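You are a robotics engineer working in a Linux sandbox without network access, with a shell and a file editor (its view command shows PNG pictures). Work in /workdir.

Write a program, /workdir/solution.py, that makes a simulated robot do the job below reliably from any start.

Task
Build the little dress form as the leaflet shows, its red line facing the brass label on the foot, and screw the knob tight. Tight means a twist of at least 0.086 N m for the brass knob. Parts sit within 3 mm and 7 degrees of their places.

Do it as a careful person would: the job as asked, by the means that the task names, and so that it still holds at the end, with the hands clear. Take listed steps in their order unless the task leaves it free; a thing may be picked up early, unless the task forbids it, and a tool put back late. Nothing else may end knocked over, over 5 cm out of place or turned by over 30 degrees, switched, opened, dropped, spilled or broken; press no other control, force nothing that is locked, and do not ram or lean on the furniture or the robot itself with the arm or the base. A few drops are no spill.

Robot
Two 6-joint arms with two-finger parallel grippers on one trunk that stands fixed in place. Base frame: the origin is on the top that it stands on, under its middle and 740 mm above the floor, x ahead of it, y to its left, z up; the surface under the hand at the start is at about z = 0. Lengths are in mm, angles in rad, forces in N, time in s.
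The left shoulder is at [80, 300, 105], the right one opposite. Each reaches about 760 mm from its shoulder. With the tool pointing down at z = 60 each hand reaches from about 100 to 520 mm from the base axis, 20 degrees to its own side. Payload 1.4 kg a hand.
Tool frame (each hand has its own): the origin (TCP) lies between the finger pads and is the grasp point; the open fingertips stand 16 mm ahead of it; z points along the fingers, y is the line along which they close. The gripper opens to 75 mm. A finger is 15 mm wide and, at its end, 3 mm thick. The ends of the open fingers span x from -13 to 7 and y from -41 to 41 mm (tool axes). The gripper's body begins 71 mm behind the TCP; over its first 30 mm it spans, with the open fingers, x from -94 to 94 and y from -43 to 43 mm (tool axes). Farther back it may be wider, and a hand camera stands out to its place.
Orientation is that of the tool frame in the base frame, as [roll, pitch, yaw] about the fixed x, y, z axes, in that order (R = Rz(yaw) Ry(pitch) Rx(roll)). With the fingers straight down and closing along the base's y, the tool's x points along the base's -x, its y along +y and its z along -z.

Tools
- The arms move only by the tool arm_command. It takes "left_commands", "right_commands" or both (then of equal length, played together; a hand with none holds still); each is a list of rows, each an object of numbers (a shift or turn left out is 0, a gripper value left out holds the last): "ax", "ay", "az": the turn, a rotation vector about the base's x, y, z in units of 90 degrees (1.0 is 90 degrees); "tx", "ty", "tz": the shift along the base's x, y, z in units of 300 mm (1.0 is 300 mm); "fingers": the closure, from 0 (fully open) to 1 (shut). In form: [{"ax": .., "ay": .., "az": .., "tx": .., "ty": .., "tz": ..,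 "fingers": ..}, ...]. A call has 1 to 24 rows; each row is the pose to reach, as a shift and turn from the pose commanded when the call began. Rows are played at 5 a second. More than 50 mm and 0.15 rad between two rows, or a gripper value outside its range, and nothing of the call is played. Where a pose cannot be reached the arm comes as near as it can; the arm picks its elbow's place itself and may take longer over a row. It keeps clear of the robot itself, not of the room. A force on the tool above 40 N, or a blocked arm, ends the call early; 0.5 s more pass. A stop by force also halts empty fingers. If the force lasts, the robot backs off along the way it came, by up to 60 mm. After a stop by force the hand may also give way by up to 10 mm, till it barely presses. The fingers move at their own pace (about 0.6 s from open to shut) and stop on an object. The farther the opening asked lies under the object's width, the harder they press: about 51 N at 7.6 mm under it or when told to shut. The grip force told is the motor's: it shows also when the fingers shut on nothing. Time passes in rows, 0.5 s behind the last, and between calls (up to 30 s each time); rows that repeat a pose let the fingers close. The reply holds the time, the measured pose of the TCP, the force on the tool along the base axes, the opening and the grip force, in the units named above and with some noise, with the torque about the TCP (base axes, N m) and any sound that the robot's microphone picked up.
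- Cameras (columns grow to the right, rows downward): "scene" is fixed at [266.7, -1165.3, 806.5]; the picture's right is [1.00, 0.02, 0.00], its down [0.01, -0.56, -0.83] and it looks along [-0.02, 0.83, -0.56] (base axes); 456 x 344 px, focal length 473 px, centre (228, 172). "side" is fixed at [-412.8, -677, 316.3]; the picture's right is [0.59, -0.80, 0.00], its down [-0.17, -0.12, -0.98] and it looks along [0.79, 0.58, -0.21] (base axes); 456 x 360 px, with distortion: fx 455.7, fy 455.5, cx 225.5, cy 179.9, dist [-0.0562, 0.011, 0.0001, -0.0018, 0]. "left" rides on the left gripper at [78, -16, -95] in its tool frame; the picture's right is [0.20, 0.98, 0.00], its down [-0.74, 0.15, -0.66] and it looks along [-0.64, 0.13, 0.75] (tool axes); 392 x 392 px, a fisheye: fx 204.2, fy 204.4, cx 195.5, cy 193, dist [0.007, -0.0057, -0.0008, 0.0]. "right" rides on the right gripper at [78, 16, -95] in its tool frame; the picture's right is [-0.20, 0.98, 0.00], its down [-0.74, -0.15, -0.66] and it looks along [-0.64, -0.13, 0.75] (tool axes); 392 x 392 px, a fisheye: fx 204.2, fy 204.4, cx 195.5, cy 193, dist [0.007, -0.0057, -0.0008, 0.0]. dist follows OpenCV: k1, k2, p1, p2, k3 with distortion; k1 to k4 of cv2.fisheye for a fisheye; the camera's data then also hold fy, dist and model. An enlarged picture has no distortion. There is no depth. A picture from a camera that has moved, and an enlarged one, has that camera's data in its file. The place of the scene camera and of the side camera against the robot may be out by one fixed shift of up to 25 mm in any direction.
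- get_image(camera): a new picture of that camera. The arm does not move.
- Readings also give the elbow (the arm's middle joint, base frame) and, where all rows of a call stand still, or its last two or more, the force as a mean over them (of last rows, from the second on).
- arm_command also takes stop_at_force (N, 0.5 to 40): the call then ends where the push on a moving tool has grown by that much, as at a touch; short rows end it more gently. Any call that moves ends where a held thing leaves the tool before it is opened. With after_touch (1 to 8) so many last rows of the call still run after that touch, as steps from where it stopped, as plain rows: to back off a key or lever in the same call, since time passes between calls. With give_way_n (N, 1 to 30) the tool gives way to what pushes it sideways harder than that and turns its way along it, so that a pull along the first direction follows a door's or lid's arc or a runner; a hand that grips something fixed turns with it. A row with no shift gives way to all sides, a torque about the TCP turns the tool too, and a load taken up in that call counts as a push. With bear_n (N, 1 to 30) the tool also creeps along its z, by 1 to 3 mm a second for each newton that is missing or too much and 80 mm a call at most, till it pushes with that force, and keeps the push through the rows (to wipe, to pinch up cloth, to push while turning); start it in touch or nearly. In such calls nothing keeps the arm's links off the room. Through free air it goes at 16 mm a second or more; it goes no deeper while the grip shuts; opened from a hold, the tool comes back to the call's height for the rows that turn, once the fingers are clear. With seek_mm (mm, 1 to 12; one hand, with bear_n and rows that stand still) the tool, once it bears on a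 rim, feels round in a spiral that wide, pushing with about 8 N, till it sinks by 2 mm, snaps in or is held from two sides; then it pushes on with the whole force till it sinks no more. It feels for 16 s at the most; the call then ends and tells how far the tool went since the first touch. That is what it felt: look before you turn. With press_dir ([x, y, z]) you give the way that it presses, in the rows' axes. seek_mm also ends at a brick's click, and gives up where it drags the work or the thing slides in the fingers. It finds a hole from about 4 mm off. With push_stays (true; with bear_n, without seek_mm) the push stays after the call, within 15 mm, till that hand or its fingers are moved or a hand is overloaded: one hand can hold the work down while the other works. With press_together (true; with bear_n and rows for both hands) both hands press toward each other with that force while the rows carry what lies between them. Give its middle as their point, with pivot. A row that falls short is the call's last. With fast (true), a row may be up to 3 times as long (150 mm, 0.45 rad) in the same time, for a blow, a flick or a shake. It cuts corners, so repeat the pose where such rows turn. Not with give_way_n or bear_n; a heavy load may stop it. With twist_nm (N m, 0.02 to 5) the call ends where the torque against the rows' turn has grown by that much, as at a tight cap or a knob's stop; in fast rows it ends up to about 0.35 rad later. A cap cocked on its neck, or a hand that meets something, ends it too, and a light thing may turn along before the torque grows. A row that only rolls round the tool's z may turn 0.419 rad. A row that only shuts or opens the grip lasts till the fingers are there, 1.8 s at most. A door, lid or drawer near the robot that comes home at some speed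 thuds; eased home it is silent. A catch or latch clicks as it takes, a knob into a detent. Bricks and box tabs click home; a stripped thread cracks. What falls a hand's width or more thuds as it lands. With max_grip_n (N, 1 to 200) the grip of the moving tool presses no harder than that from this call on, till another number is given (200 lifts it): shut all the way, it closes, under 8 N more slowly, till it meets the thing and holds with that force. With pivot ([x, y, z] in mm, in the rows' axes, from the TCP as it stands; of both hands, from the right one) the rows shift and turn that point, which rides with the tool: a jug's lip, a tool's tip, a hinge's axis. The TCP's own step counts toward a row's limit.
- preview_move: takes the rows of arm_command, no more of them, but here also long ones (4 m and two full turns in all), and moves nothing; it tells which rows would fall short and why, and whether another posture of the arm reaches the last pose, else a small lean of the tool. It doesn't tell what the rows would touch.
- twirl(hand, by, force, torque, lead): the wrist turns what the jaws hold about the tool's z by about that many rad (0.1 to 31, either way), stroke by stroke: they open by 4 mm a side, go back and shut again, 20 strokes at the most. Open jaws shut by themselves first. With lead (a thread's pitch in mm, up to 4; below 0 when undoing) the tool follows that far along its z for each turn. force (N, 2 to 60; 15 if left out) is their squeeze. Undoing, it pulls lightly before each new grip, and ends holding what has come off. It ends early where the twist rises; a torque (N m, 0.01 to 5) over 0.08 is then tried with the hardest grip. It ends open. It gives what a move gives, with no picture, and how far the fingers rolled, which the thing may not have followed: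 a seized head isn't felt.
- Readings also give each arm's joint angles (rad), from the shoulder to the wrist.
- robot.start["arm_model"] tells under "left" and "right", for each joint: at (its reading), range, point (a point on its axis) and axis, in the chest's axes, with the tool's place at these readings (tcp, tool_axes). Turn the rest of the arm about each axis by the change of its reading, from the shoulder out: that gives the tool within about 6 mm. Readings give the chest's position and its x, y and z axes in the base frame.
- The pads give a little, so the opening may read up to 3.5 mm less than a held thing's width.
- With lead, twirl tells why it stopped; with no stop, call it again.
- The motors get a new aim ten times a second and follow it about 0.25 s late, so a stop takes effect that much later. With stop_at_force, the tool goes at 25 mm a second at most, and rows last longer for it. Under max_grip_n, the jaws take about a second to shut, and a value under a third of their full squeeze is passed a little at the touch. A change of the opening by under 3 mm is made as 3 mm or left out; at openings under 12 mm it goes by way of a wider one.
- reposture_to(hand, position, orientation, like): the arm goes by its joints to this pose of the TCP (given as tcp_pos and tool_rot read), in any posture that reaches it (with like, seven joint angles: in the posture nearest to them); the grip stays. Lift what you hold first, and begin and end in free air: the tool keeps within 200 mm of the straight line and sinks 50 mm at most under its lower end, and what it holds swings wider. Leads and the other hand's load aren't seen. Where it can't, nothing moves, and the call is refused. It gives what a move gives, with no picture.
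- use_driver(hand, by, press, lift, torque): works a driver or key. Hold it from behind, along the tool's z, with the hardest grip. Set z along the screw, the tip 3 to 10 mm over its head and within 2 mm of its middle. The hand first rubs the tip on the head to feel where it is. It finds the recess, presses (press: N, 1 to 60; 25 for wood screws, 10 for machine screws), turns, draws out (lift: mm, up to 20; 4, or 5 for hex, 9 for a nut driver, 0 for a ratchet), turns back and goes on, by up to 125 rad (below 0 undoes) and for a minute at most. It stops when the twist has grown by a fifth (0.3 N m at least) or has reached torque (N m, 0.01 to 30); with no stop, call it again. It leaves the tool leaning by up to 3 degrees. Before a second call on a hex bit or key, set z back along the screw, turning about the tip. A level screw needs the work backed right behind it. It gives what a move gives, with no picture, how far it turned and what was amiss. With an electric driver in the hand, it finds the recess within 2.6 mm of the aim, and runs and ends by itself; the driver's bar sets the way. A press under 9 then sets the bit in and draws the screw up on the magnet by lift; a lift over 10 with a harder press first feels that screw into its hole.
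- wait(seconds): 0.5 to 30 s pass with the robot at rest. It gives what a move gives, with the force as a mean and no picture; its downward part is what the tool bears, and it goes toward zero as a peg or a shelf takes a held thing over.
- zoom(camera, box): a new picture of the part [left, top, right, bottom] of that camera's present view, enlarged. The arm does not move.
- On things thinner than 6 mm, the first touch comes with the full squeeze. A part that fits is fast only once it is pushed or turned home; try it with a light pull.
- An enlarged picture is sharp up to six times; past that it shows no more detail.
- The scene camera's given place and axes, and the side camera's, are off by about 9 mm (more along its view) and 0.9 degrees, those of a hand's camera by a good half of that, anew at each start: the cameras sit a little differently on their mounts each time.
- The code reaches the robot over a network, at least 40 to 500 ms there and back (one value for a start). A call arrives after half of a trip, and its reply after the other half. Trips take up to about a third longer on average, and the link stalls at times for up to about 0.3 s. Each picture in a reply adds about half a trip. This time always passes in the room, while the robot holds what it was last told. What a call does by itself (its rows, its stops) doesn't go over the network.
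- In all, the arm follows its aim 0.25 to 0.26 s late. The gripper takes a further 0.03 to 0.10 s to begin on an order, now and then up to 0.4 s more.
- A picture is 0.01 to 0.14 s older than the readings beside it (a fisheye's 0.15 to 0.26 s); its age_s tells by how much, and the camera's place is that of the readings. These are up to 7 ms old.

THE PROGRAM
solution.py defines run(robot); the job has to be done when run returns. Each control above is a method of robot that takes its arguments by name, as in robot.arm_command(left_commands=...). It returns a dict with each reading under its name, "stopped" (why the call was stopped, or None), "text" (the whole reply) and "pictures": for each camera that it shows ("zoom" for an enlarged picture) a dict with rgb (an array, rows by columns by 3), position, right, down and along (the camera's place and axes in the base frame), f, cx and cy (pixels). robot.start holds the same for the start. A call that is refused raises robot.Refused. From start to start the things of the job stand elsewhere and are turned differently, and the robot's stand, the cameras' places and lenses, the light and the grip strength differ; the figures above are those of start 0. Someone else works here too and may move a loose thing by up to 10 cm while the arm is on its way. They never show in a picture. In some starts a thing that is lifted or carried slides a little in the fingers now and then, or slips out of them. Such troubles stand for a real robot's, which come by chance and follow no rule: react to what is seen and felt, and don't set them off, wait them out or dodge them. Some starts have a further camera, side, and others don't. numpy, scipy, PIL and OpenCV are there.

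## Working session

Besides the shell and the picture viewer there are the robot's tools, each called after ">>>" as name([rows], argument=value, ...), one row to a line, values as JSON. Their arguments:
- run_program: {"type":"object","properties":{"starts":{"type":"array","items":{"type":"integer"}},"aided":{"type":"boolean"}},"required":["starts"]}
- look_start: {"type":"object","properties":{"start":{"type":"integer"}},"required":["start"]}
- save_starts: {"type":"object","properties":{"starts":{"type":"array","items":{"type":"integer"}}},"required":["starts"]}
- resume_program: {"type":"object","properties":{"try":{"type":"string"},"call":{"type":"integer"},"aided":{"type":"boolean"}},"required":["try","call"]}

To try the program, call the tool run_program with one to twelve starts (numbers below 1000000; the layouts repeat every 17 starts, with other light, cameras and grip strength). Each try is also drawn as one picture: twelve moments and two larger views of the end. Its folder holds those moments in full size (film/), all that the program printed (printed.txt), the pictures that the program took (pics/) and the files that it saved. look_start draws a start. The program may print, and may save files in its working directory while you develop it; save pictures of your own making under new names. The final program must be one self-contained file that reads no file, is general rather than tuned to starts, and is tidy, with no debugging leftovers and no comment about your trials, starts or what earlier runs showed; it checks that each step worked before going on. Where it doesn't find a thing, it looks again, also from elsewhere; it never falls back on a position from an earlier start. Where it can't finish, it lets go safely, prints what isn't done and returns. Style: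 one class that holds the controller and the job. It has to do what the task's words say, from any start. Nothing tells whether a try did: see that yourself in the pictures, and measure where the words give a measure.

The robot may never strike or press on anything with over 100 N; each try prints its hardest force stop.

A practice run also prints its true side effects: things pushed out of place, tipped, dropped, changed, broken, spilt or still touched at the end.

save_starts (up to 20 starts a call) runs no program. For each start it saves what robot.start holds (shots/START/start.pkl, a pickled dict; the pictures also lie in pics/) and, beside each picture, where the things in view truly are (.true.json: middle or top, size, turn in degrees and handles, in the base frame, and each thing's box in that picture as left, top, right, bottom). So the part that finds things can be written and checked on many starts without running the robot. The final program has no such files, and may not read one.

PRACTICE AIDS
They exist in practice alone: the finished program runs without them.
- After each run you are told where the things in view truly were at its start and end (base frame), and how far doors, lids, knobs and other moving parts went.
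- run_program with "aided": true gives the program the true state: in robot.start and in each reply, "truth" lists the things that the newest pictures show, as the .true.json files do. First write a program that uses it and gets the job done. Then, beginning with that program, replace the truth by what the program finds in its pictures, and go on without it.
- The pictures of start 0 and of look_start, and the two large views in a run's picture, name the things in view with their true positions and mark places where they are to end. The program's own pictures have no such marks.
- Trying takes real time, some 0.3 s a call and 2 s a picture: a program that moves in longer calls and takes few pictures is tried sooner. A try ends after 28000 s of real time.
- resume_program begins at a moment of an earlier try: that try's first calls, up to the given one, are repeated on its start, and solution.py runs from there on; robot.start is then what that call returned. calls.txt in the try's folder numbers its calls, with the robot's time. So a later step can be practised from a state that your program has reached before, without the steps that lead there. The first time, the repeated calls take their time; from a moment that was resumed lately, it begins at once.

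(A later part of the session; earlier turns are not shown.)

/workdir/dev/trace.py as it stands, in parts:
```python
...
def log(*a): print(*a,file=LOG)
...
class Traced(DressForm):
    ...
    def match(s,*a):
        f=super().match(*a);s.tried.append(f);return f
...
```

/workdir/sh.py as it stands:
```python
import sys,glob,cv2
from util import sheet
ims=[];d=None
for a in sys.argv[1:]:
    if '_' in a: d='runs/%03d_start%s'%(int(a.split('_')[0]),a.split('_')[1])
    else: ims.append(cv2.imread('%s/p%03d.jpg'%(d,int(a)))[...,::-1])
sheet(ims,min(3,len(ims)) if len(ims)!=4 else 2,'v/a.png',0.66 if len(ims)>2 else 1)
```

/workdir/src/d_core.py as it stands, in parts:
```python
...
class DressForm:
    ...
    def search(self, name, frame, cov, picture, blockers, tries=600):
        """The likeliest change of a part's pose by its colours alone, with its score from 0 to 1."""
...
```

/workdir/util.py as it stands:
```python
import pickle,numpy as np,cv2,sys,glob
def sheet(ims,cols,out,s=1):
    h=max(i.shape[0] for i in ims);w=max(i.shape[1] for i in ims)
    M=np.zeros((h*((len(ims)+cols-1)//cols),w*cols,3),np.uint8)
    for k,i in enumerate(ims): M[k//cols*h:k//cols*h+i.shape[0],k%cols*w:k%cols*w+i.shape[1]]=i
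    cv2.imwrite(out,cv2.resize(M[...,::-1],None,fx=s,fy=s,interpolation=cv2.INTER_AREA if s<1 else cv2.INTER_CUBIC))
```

```bash
cd /workdir && sed -n '/plan neck/,$p' runs/035_start1/log.txt | cut -c1-120 | head -75
```

```text
   992 plan neck #579 [249.31 338.3    0.  ] left tilt 42 w 29 score 0.90 False
   992 pick neck #579
  1000  arrive right [-5.02  4.36  5.43]
        p184 l neck 0.97 disc 0.98
        p185 l neck 0.99
        p186 l neck 0.94
  1018  gap 25.5 27.8
       p187 l neck 0.93
  1020 put_on neck #592
        p188 l
        p189 l neck 0.91
        p190 l neck 0.95 shou 0.99
        p191 r neck 0.61 shou 0.99
  1034  watch True [ 1.9  -1.43 68.33  0.42  0.43 -1.72] F [0.6, 1.4, -1.9]
  1041  press (2, 2)  4.5 [-0.34 -0.91 42.28  0.    0.03  0.11] F [0.6, -0.7, 1.6]
  1047  press (2, 2)  4.5 [ 1.    0.33 42.85  0.03  0.11 -0.19] F [0.9, -1.2, 2.5]
  1052  press (2, 2)  4.7 [ 0.04 -0.44 41.94 -0.18 -0.17 -0.21] F [0.9, -0.8, 2.3]
        p192 l neck 0.94 shou 0.99
        p193 r !neck 0.49 shou 0.98
  1052  watch True [ 0.93  0.83 42.29 -0.25 -0.36 -0.74] F [0.9, -0.8, 2.3]
  1057  press (2, 2)  4.4 [ 0.56 -0.4  42.15 -0.16  0.2  -0.26] F [1.5, -1.6, 1.4]
  1061  press (2, 2)  4.5 [ 0.36 -0.65 41.95 -0.28 -0.15 -0.25] F [2.0, -0.5, 1.8]
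        p194 l neck 0.93 shou 0.98
        p195 r neck 0.67 shou 0.95
  1061  watch True [ 1.39 -2.38 43.74 -0.42 -0.59 -1.77] F [2.0, -0.5, 1.8]
  1066  press (2, 2)  5.8 [ 0.22  0.18 40.91 -0.27  0.17 -0.23] F [0.0, -0.6, 2.6]
        p196 l neck 0.93 shou 0.99
        p197 r neck 0.57 shou 0.98
  1066  watch True [ 0.78 -0.16 41.64 -0.32  0.   -0.9 ] F [0.0, -0.6, 2.6]
  1075  press (2, 2)  5.9 [ 0.38 -0.25 41.41 -0.01  0.04 -0.17] F [-0.2, -0.8, 0.7]
        p198 l neck 0.94 shou 1.00
        p199 r neck 0.58 shou 0.94
  1075  watch True [ 1.27 -1.86 42.87 -0.1  -0.18 -0.41] F [-0.2, -0.8, 0.7]
  1080  press (2, 2)  4.9 [ 0.53 -0.28 42.9  -0.37  0.24 -0.25] F [0.9, -1.0, 2.7]
        p200 l neck 0.93 shou 0.99
        p201 r neck 0.73 shou 0.97
  1080  watch True [ 2.47 -3.19 44.5  -0.37  0.27 -0.59] F [0.9, -1.0, 2.7]
  1087  press (2, 2)  5.3 [-0.82  0.47 43.06 -0.13  0.08 -0.09] F [0.6, -1.8, 2.2]
  1090  press (2, 2)  4.5 [-0.02  1.31 43.58  0.03  0.08 -0.29] F [1.7, -1.0, 2.1]
        p202 l neck 0.87 shou 1.00
        p203 r neck 0.55 shou 0.93
  1090  watch True [ 0.23  0.44 44.3   0.03 -0.2  -0.51] F [1.7, -1.0, 2.1]
  1093  press (3, 2)  5.5 [ 0.14  0.43 38.9   0.59 -0.23 -0.64] F [1.2, -1.0, 1.6]
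  1095  glide True [-0.49  3.52 38.5   1.29  0.   -0.12] F [0.3, 0.8, 1.9]
  1097  glide True [-0.73  1.02 38.66  0.61  0.    2.45] F [-0.9, 0.9, -1.2]
  1100  glide True [-0.17  2.42 37.95  1.35  0.03 -2.48] F [-0.5, -0.9, 1.6]
  1104  glide True [ 0.2   0.89 38.2   0.61 -0.02  3.88] F [-0.3, 1.7, -1.7]
  1108  glide True [-0.11  2.55 38.33  1.48 -0.27 -3.83] F [-0.3, -1.3, 3.3]
  1108  lower FAILED neck
        p204 l neck 0.91 shou 0.99
        p205 r neck 0.88 !shou 0.45
  1111  watch True [ 0.86  3.38 50.86  1.28 -0.21 -3.81] F [0.2, -0.8, -0.8]
  1118  press (2, 2)  4.1 [-0.06  0.5  40.48 -0.52 -0.17  0.18] F [-0.6, -0.9, 2.9]
  1122  press (2, 2)  5.0 [-0.2   0.29 40.75 -0.16  0.08  0.09] F [1.1, -2.2, 2.3]
        p206 l neck 0.94 shou 0.98
        p207 r neck 0.92 !shou 0.38
  1122  watch True [ 0.88 -0.58 40.83  0.14  0.15  1.35] F [1.1, -2.2, 2.3]
  1128  press (2, 2)  4.9 [-0.46  0.26 41.23 -0.3  -0.1   0.05] F [0.3, -1.6, 0.6]
        p208 l neck 0.93 shou 1.00
        p209 r neck 0.83 !shou 0.40
  1128  watch True [ 0.07  0.11 41.29 -0.11  0.01  0.17] F [0.3, -1.6, 0.6]
  1130  press (3, 2)  3.8 [-0.14  1.79 37.68  0.78 -0.14  0.18] F [0.3, -0.8, 2.6]
  1132  glide True [-1.07  1.89 37.13  1.09 -0.2   0.24] F [-0.9, -0.6, 3.3]
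  1134  glide True [-0.82  2.9  37.59  1.28  0.05  2.57] F [-0.8, 0.8, -1.1]
  1137  glide True [-0.43  2.97 37.37  1.24 -0.04 -2.27] F [-0.1, -1.1, 2.6]
  1141  glide True [-0.51  3.6  37.73  1.52 -0.03  3.94] F [0.0, 1.0, -0.9]
  1145  glide True [-0.16  3.48 36.99  1.29  0.03 -3.76] F [-0.2, -0.3, 2.1]
  1145  lower FAILED neck
        p210 l neck 0.93 shou 0.99
        p211 r neck 0.87 !shou 0.20
  1148  watch True [-0.97  1.93 43.51  1.73  0.21 -3.42] F [-0.2, -0.3, 0.7]
  1156  press (2, 2)  5.3 [-0.8   0.47 40.87 -0.44 -0.02 -0.02] F [0.4, -1.3, 1.3]
  1161  press (2, 2)  4.3 [-0.01  0.11 42.05 -0.3  -0.16 -0.02] F [-0.1, -1.0, 2.0]
        p212 l neck 0.94 shou 1.00
        p213 r neck 0.87 !shou 0.21
```

```bash
cd /workdir && python sh.py 35_1 190 191 195 201 207 211
```

```text
(no output)
```

View /workdir/v/a.png

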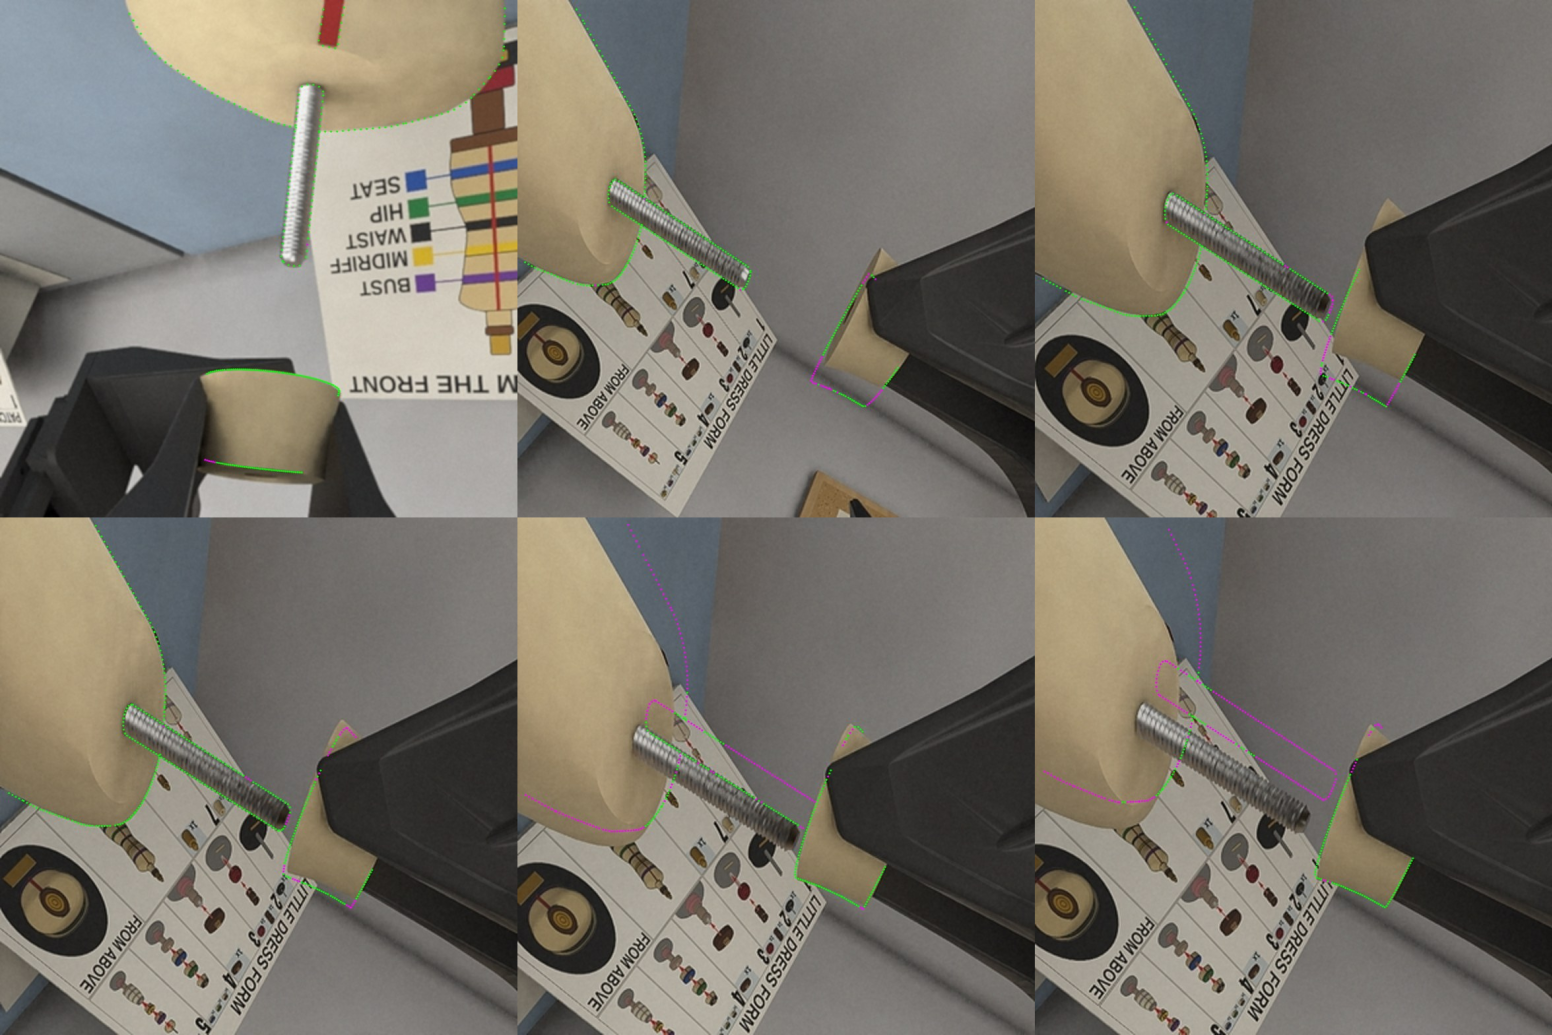

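```bash
cd /workdir && sed -n '/put_on knob #707/,/SOUND/p' runs/035_start12/log.txt | grep -E ' p[0-9]' | cut -c1-80 | tr -s ' ' | tr '\n' ';'
```

```text
 p229 l; p230 l knob 0.94; p231 l knob 0.95 shou 0.98; p232 r knob 0.93 shou 0.64; p233 l knob 0.95 shou 0.95; p234 r knob 0.99 shou 0.59; p235 l knob 0.90; p236 r knob 0.99 shou 0.67; p237 l knob 0.96; p238 r knob 0.97 shou 0.65; p239 l knob 0.97; p240 r knob 0.97 shou 0.72; p241 l knob 0.94; p242 r knob 1.00 shou 0.67; p243 l knob 0.95; p244 r knob 0.99 shou 0.65; p245 l knob 0.93; p246 r knob 0.99 shou 0.66; p247 l knob 0.95; p248 r knob 1.00 shou 0.70; p249 l knob 0.91; p250 r knob 0.98 shou 0.70; p251 l knob 0.95; p252 r knob 0.99 shou 0.73;
```

```bash
cd /workdir && python sh.py 35_12 231 232 233 234 239 240
```

```text
(no output)
```

View /workdir/v/a.png

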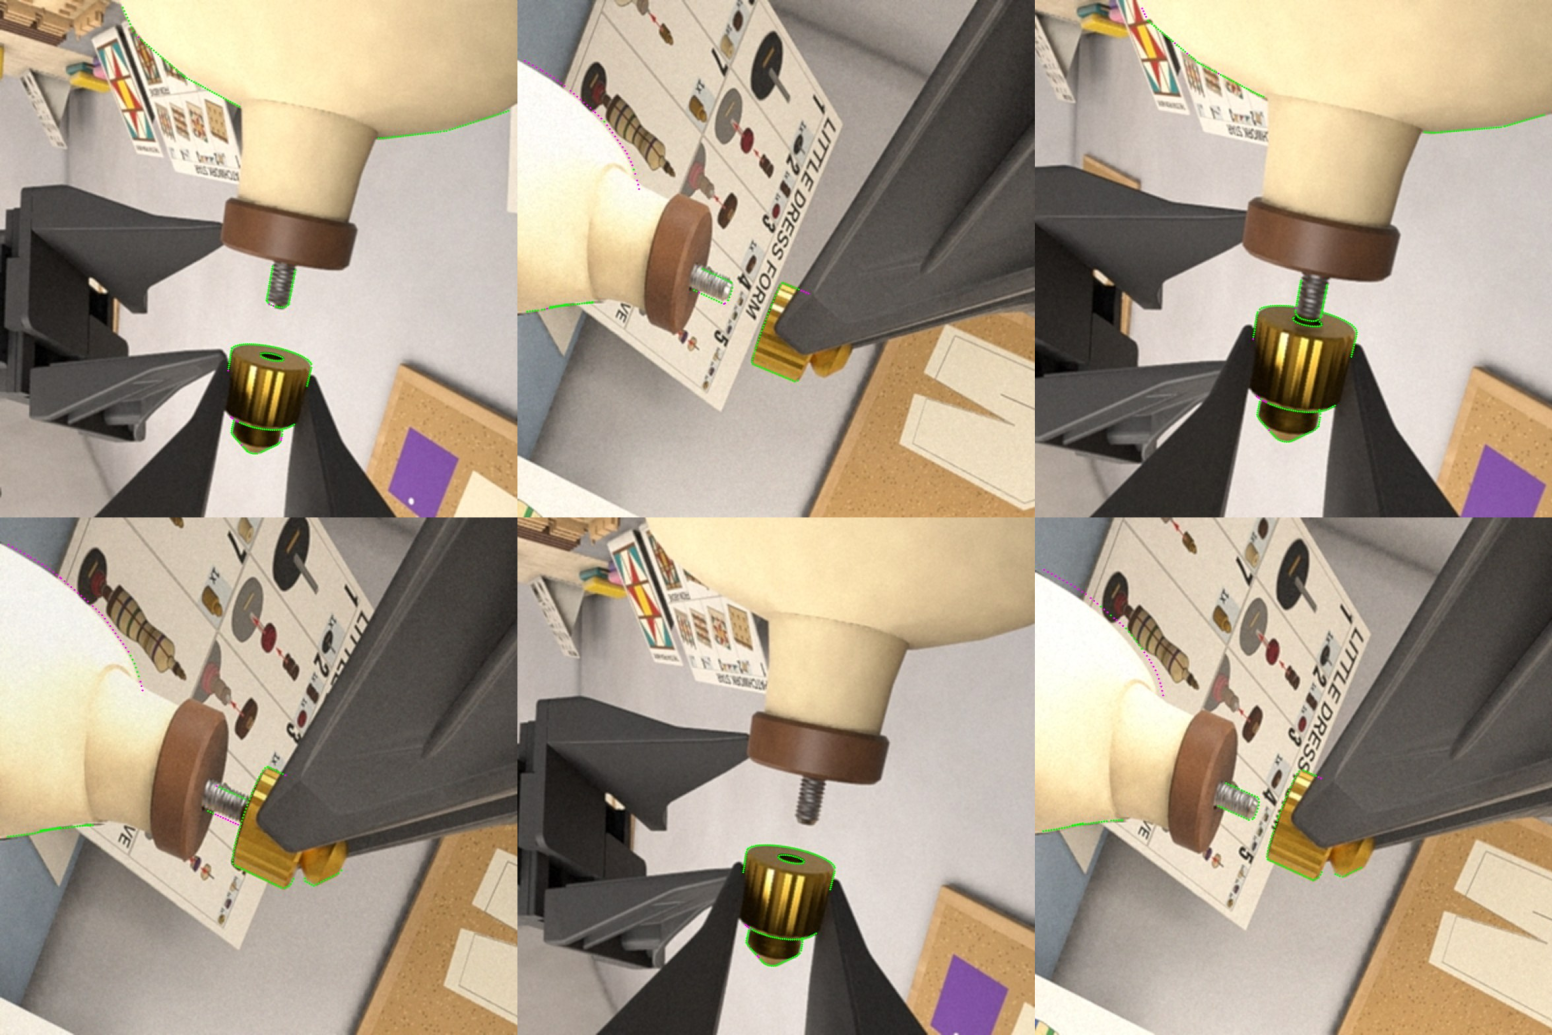

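```bash
cd /workdir && cat > qs.py <<'E'
import re,glob,collections,sys
import numpy as np
out=collections.defaultdict(list)
for f in sorted(glob.glob('runs/%s*/log.txt'%sys.argv[1])):
    L=open(f).read().split('\n');cur=None
    for i,l in enumerate(L):
        m=re.search(r'put_on (\w+)',l)
        if m and 'FAILED' not in l: cur=m.group(1)
        if ' watch ' in l:
            P=[x.split() for x in L[i-2:i] if re.match(r' *p\d',x)]
            for j,w in enumerate(P):
                d={a.strip('!?~'):(float(b),f[9:-8].replace('start','')+':'+w[0]) for a,b in zip(w[2::2],w[3::2])}
                out[cur,'held',j].append(d.get(cur[:4],(-1,f[9:-8].replace('start','')+':'+w[0])))
                o=[v for k,v in d.items() if k!=cur[:4]];out[cur,'peg',j].append(o[0] if o else (-1,f[9:-8].replace('start','')+':'+w[0]))
for k,v in out.items():
    v=sorted(v);low={}
    for q,n in v:
        if q<.8: low.setdefault(n.split(':')[0],'%s=%.2f'%(n,q))
    if low: print(*k,len(v),'med %.2f'%v[len(v)//2][0],'n<.8',sum(q<.8 for q,_ in v),' '.join(low.values()))
E
python qs.py 035; grep -h -A1 -E 'TRUE' runs/035_start{2,7,10}/log.txt | grep TRUE | cut -c1-130; for k in 2 6 7 10; do ./lg 35 $k | sed -n '/put_on knob/,/screw/p' | tail -7 | cut -c1-100; done
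```

```text
ring held 0 31 med 0.93 n<.8 5 4:p054=0.36
ring peg 1 31 med 0.92 n<.8 1 3:p051=0.47
sleeve peg 1 27 med 0.91 n<.8 2 3:p065=0.78
seat peg 1 16 med 0.93 n<.8 1 7:p092=0.79
hip held 0 17 med 0.86 n<.8 2 12:p115=0.74
hip peg 0 17 med 0.89 n<.8 1 12:p115=0.68
hip peg 1 17 med 0.86 n<.8 1 7:p106=0.71
waist peg 0 17 med 0.91 n<.8 1 12:p133=0.67
waist held 1 17 med 1.00 n<.8 1 2:p129=0.59
waist peg 1 17 med 0.86 n<.8 5 2:p131=0.74 1:p125=0.78 7:p122=0.78
midriff peg 0 29 med 0.97 n<.8 1 12:p147=0.73
bust peg 0 13 med 0.89 n<.8 1 12:p165=0.71
bust held 1 13 med 0.99 n<.8 1 12:p164=0.70
bust peg 1 13 med 0.90 n<.8 1 7:p160=0.76
shoulder peg 1 13 med 0.87 n<.8 3 7:p184=0.67
neck held 1 28 med 0.89 n<.8 7 1:p193=0.49
neck peg 1 28 med 0.94 n<.8 11 1:p221=0.17
disc held 0 15 med 1.00 n<.8 2 12:p211=0.68
knob held 0 35 med 0.94 n<.8 3 10:p233=0.69
knob peg 0 35 med 0.29 n<.8 21 12:p235=-1.00 2:p227=0.33
knob held 1 35 med 0.99 n<.8 2 12:p262=0.36
knob peg 1 35 med 0.67 n<.8 22 12:p262=-1.00
disc peg 1 13 med 0.92 n<.8 5 12:p212=0.65
   391  TRUE hip held [239.74  -0.91  44.86] ([234.0, -9.0, 19.0], 90.0, 'tilt', 0)
   526  TRUE waist  [464.78 280.54  -0.01] ([497.0, 365.0, 18.0], -81.0, 'tilt', 0)
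   668  TRUE midriff held [239.47 -90.73  41.83] ([239.0, -98.0, 18.0], 90.0, 'tilt', 0)
   986  TRUE disc  [364.69 205.59  -0.01] ([307.0, 249.0, 5.0], 170.0, 'tilt', 0)
    92  TRUE ring held [138.42 128.57 109.06] ([282.0, -63.0, 9.0], -42.0, 'tilt', 0)
   501  TRUE waist held [135.37 126.74 174.37] ([291.0, 266.0, 18.0], -77.0, 'tilt', 0)
  1196  glide True [-0.03 -1.79 11.83  0.32  1.41  2.33] F [1.6, 1.0, -0.8]
  1199  glide True [-2.78  0.46 11.25  0.45  1.47 -2.07] F [-1.4, -1.1, 1.6]
  1203  glide True [-0.49 -0.72  6.2  -0.14  0.33  3.91] F [0.9, 0.6, -1.4]
  1204  press (2, 3)  -0.7 [ 0.88 -1.39  6.97  0.01  0.45  4.07] F [0.4, 1.0, -1.1]
  1208  before [ 0.88 -1.39  6.97  0.01  0.45  4.07]
  1208  seated True [ 0.47  0.22  5.61 -0.86  0.3  -0.47]
  1208 screw right #768
  1324  press (2, 2)  6.0 [ 0.48 -0.39 14.22  0.06  0.11 -0.02] F [-0.4, 2.0, 0.9]
  1324  watch True [-0.38 -0.27 14.32  0.01  0.13 -0.09] F [-0.4, 2.0, 0.9]
  1327  press (3, 2)  7.8 [-0.22 -0.77  6.53  0.02  0.12 -0.02] F [0.5, 1.9, 0.3]
  1328  press (3, 3)  -0.2 [ 0.96 -0.68  6.87 -0.05  1.23  0.02] F [1.1, 0.7, 2.2]
  1333  before [ 0.96 -0.68  6.87 -0.05  1.23  0.02]
  1333  seated True [ 0.01  0.06  6.55  0.19  0.4  -0.02]
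  1333 screw right #807
  1153  watch True [-0.26 -0.38 15.97  0.31 -0.23 -0.19] F [1.5, -0.5, 0.9]
  1155  press (3, 2)  8.2 [-0.37  0.28  7.72  0.35 -0.26 -0.29] F [1.8, -0.9, 1.6]
  1156  press (3, 3)  1.9 [-0.2  -0.57  6.03 -0.85  0.39 -0.17] F [1.2, -1.0, 1.3]
  1157  press (2, 3)  0.1 [ 0.43 -0.06  6.05 -1.51  0.78 -0.21] F [0.6, -1.6, 2.5]
  1162  before [ 0.43 -0.06  6.05 -1.51  0.78 -0.21]
  1162  seated True [ 0.47  0.02  5.95 -0.44  0.26  0.02]
  1162 screw right #741
  1147  press (2, 2)  5.8 [ 0.03  0.34 12.27  0.34 -0.31  0.02] F [-0.2, 1.6, 0.9]
  1147  watch True [-0.19  0.26 11.74  0.27 -0.49  0.37] F [-0.2, 1.6, 0.9]
  1149  press (3, 2)  5.6 [-0.77  0.34  6.26 -0.    0.03  0.35] F [-0.1, 1.6, 0.8]
  1150  press (2, 3)  0.4 [-0.6   0.57  6.   -0.49  0.53  0.37] F [0.5, 1.3, 1.6]
  1154  before [-0.6   0.57  6.   -0.49  0.53  0.37]
  1154  seated True [ 0.27  0.49  6.07  0.01  0.1  -0.33]
  1154 screw right #794
```

```bash
cd /workdir && python sh.py 35_4 54 35_3 51 35_12 115 35_2 227 129 35_7 184
```

```text
(no output)
```

View /workdir/v/a.png

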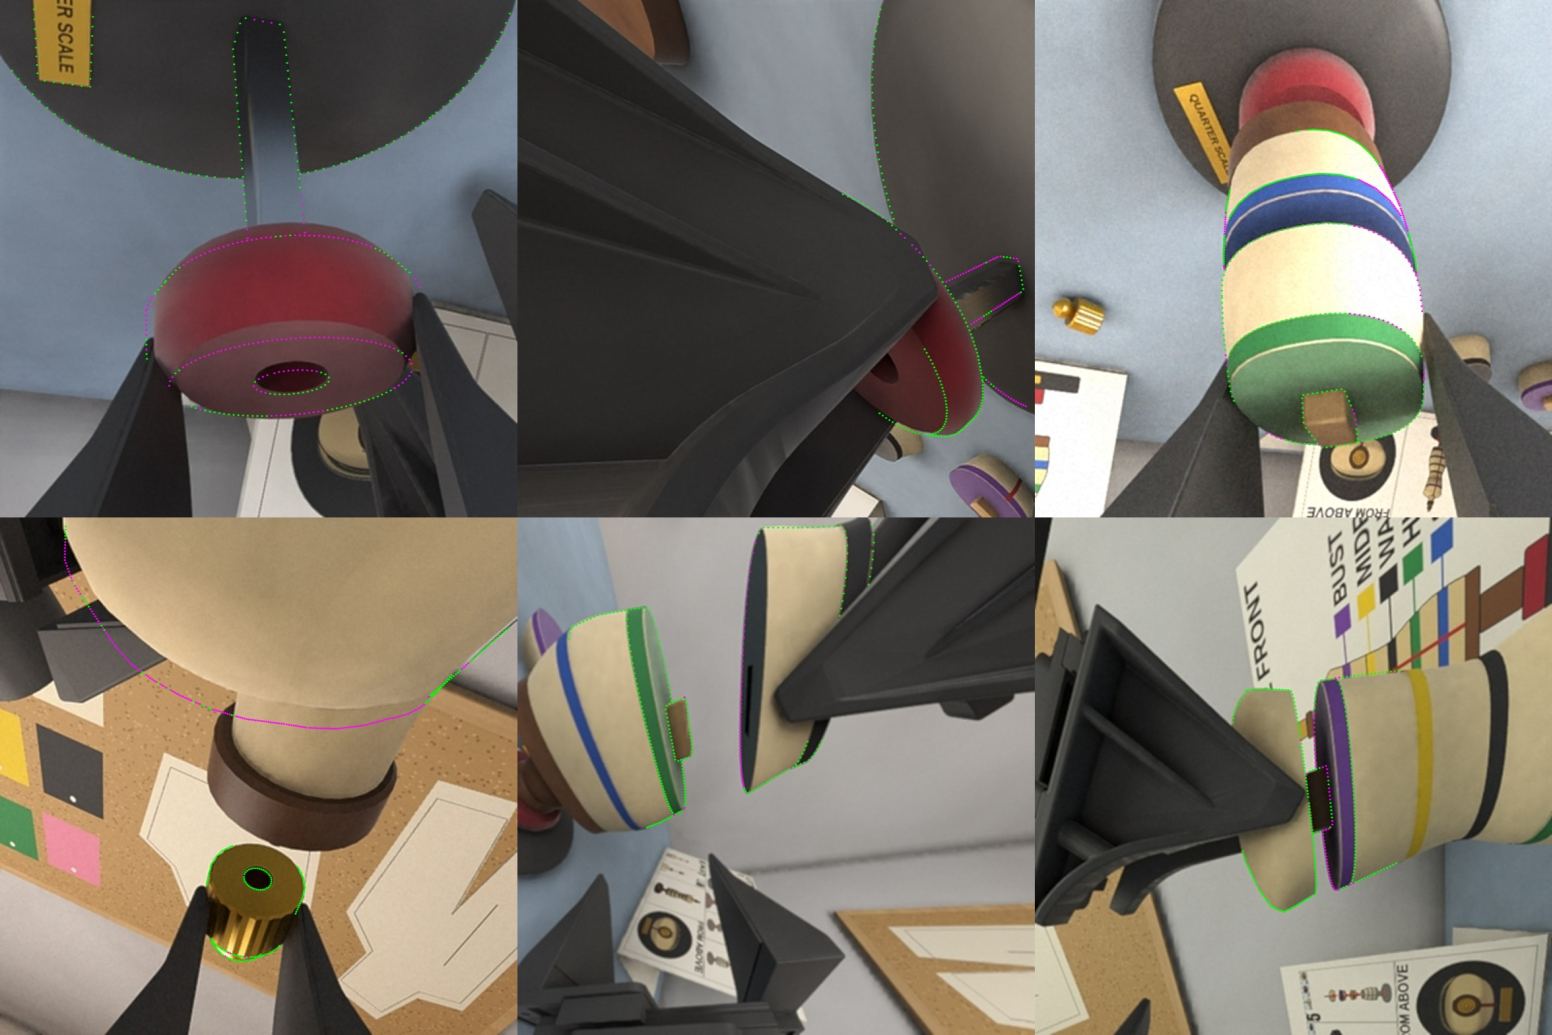

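```bash
cd /workdir && for k in 1 2 3 6 7 10 12; do ./lg 35 $k | awk -v k=$k '/ put_on [a-z]/{n=$3} /press \(3, 2\)/{p=$0; g=0} /glide True/{g++; last=$0} /press \(., 3\)|lower FAILED/{ if(g>0 && n!="ring" && n!="knob" && n!="neck"){print k,n,g; print "  " p; print "  " last; print "  " $0}; g=0}' | tr -s ' ' | cut -c1-90; done | head -60; grep -B2 -h ' watch ' runs/035_start{2,6}/log.txt | grep -E 'p[0-9]+ . (seat|hip|midr|bust|shou|plat) .* ' | awk 'NR%2==0{print $1,$3}' | awk '!s[$2]++' | tr '\n' ' '
```

```text
1 bust 1
 875 press (3, 2) 6.5 [-0.2 0.5 7.08 -0.25 0.27 -0.04] F [1.3, 3.3, 2.4]
 876 glide True [-0.66 0.03 3.58 -0.13 0.09 0. ] F [0.6, -0.8, 1.4]
 878 press (2, 3) 3.9 [-1.03 0.09 -0.36 0.02 -0.05 -0.1 ] F [0.0, 0.3, 5.1]
2 plate 1
 286 press (3, 2) 5.0 [-0.53 -0.24 7.57 -0.13 0.11 -0.22] F [-2.1, -1.0, 5.2]
 288 glide True [-0.16 0.09 2.07 0.01 0.13 0.11] F [0.8, -0.8, 0.6]
 289 press (2, 3) 2.1 [-0.29 0. -0. 0.08 0.24 0.14] F [-2.1, -0.5, 4.9]
2 bust 2
 839 press (3, 2) 4.2 [-0.31 -0.23 7.39 0.71 0.92 0.32] F [0.8, -0.6, 3.4]
 843 glide True [-1.56 -0.52 4.03 0.12 -0.11 2.46] F [-0.4, 0.4, 0.2]
 844 press (2, 3) 2.7 [-0.05 -0.87 1.38 -0.18 -0.42 2.5 ] F [1.4, -0.5, 0.6]
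3 sleeve 1
 212 press (3, 2) 3.9 [ 0.17 0.29 44.68 -0.14 0.19 0.02] F [1.2, 1.1, 0.7]
 214 glide True [-0.31 0.37 39.54 -0.02 -0.03 0.06] F [0.0, -1.0, 1.7]
 215 press (6, 3) 15.8 [ 0.01 -0.61 23.75 -0.17 0.03 0.11] F [1.8, -1.7, 0.9]
6 seat 1
 639 press (3, 2) 4.6 [ 0.64 -0.43 9.57 -0.06 -0.11 0.17] F [0.9, -0.4, 0.7]
 640 glide True [ 0.47 0.36 3.56 0.28 -0.06 0.05] F [1.1, -1.1, 0.9]
 642 press (2, 3) 4.1 [-0.1 0.01 -0.53 0.16 0. 0.13] F [0.5, -1.2, 0.3]
6 midriff 1
 909 press (3, 2) 6.8 [ 1.07 0.21 6.27 -0.12 -0.2 -0.21] F [1.3, 2.6, 1.6]
 910 glide True [ 0.49 -0.22 5.83 -0.15 0.02 -0.11] F [1.9, 3.3, 1.6]
 911 press (2, 3) 3.9 [ 0.74 -0.42 1.93 -0.19 0.03 -0.02] F [1.2, 2.2, 1.5]
7 bust 2
 762 press (3, 2) 4.8 [-0.87 -0.36 7.63 -0.41 0.51 0.22] F [2.3, -0.9, 1.4]
 766 glide True [-0.05 -0.9 3.79 -0.56 0.6 2.05] F [2.4, -1.5, 1.9]
 767 press (2, 3) 3.8 [-0.13 -0.47 0.05 -0.54 0.56 2.15] F [2.7, 0.2, 1.4]
7 disc 1
 1043 press (3, 2) 6.0 [ 0.43 0.3 18.94 0.04 0.34 0.47] F [0.9, -1.2, 1.4]
 1045 glide True [-0.69 -0. 16.6 -0.1 0.2 -0.33] F [1.1, -1.1, 1.8]
 1047 press (6, 3) 16.5 [-0.3 0.1 0.12 -0.09 0.17 -0.34] F [1.6, -1.9, 2.5]
10 plate 1
 320 press (3, 2) 4.4 [-0.2 0.5 7.61 -0.08 0.32 -0.05] F [-0.9, 2.5, 2.8]
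 321 glide True [ 0.05 -0.33 2.83 -0.28 0.29 0.04] F [-0.1, 1.1, 0.3]
 322 press (2, 3) 3.0 [ 0.31 0.27 -0.16 -0.2 0.22 -0.02] F [0.3, 0.1, 3.5]
10 midriff 5
 642 press (3, 2) 6.4 [ 0.42 0.14 7.16 -0.3 0.33 -0.06] F [0.6, 1.8, 1.8]
 656 glide True [-1.35 0.44 6.37 -0.22 0.6 -3.85] F [1.0, 2.6, 2.1]
 656 lower FAILED midriff
10 midriff 1
 734 press (3, 2) 7.6 [ 0.37 0.18 6.63 -0.09 0.36 0.13] F [0.9, 2.6, 2.1]
 735 glide True [ 1.02 -0.47 4.84 -0.32 -0.05 0.19] F [0.6, 0.4, 1.6]
 736 press (2, 3) 4.9 [-0.24 -1.41 0.01 -0.39 -0.3 0.15] F [-0.3, 0.4, 3.6]
10 shoulder 1
 917 press (3, 2) 5.9 [-0.12 -0.3 6.06 -0.21 0.16 0.08] F [0.7, 2.0, 2.0]
 918 glide True [-0.08 -0.54 1.96 0.16 0.04 0.11] F [-0.5, -0.8, -0.8]
 919 press (2, 3) 1.7 [-1.76 -3.12 0.28 -0.17 0.24 0.15] F [0.9, 0.8, 4.9]
12 plate 1
 246 press (3, 2) 5.2 [ 0.12 0.12 7.72 -0.05 0.15 -0.15] F [0.0, 0.2, 1.6]
 247 glide True [-0.07 0.29 3.12 0.19 0.14 -0.07] F [0.2, 1.6, 0.0]
 248 press (2, 3) 2.8 [-0.32 0.42 0.3 0.23 0.14 -0.05] F [1.0, 1.8, 0.9]
12 waist 2
 538 press (3, 2) 7.8 [-0.1 -0.18 6.3 -0.47 -0.01 0.3 ] F [0.9, 1.1, 0.4]
 541 glide True [ 0.57 0.99 5.5 0.25 -0.29 1.91] F [0.0, 1.4, 1.3]
 542 press (2, 3) 4.5 [-0.25 0.39 1.08 0.23 -0.18 2.01] F [0.0, 0.7, 0.7]
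12 disc 1
 879 press (3, 2) 3.4 [ 0.1 -0.89 21.57 -0.09 -0.13 0.49] F [-0.8, -2.1, 3.0]
 880 glide True [ 0.78 0.43 16.95 -0.14 -0.14 0.3 ] F [-0.4, -1.0, 1.6]
 882 press (6, 3) 16.2 [ 0. 0.66 0.79 -0.35 0.19 0.13] F [0.1, -1.4, 1.4]
p066 plat p080 seat p103 hip p148 midr p168 bust p186 shou 
```

```bash
cd /workdir && python sh.py 35_2 66 80 103 148 168 186
```

```text
(no output)
```

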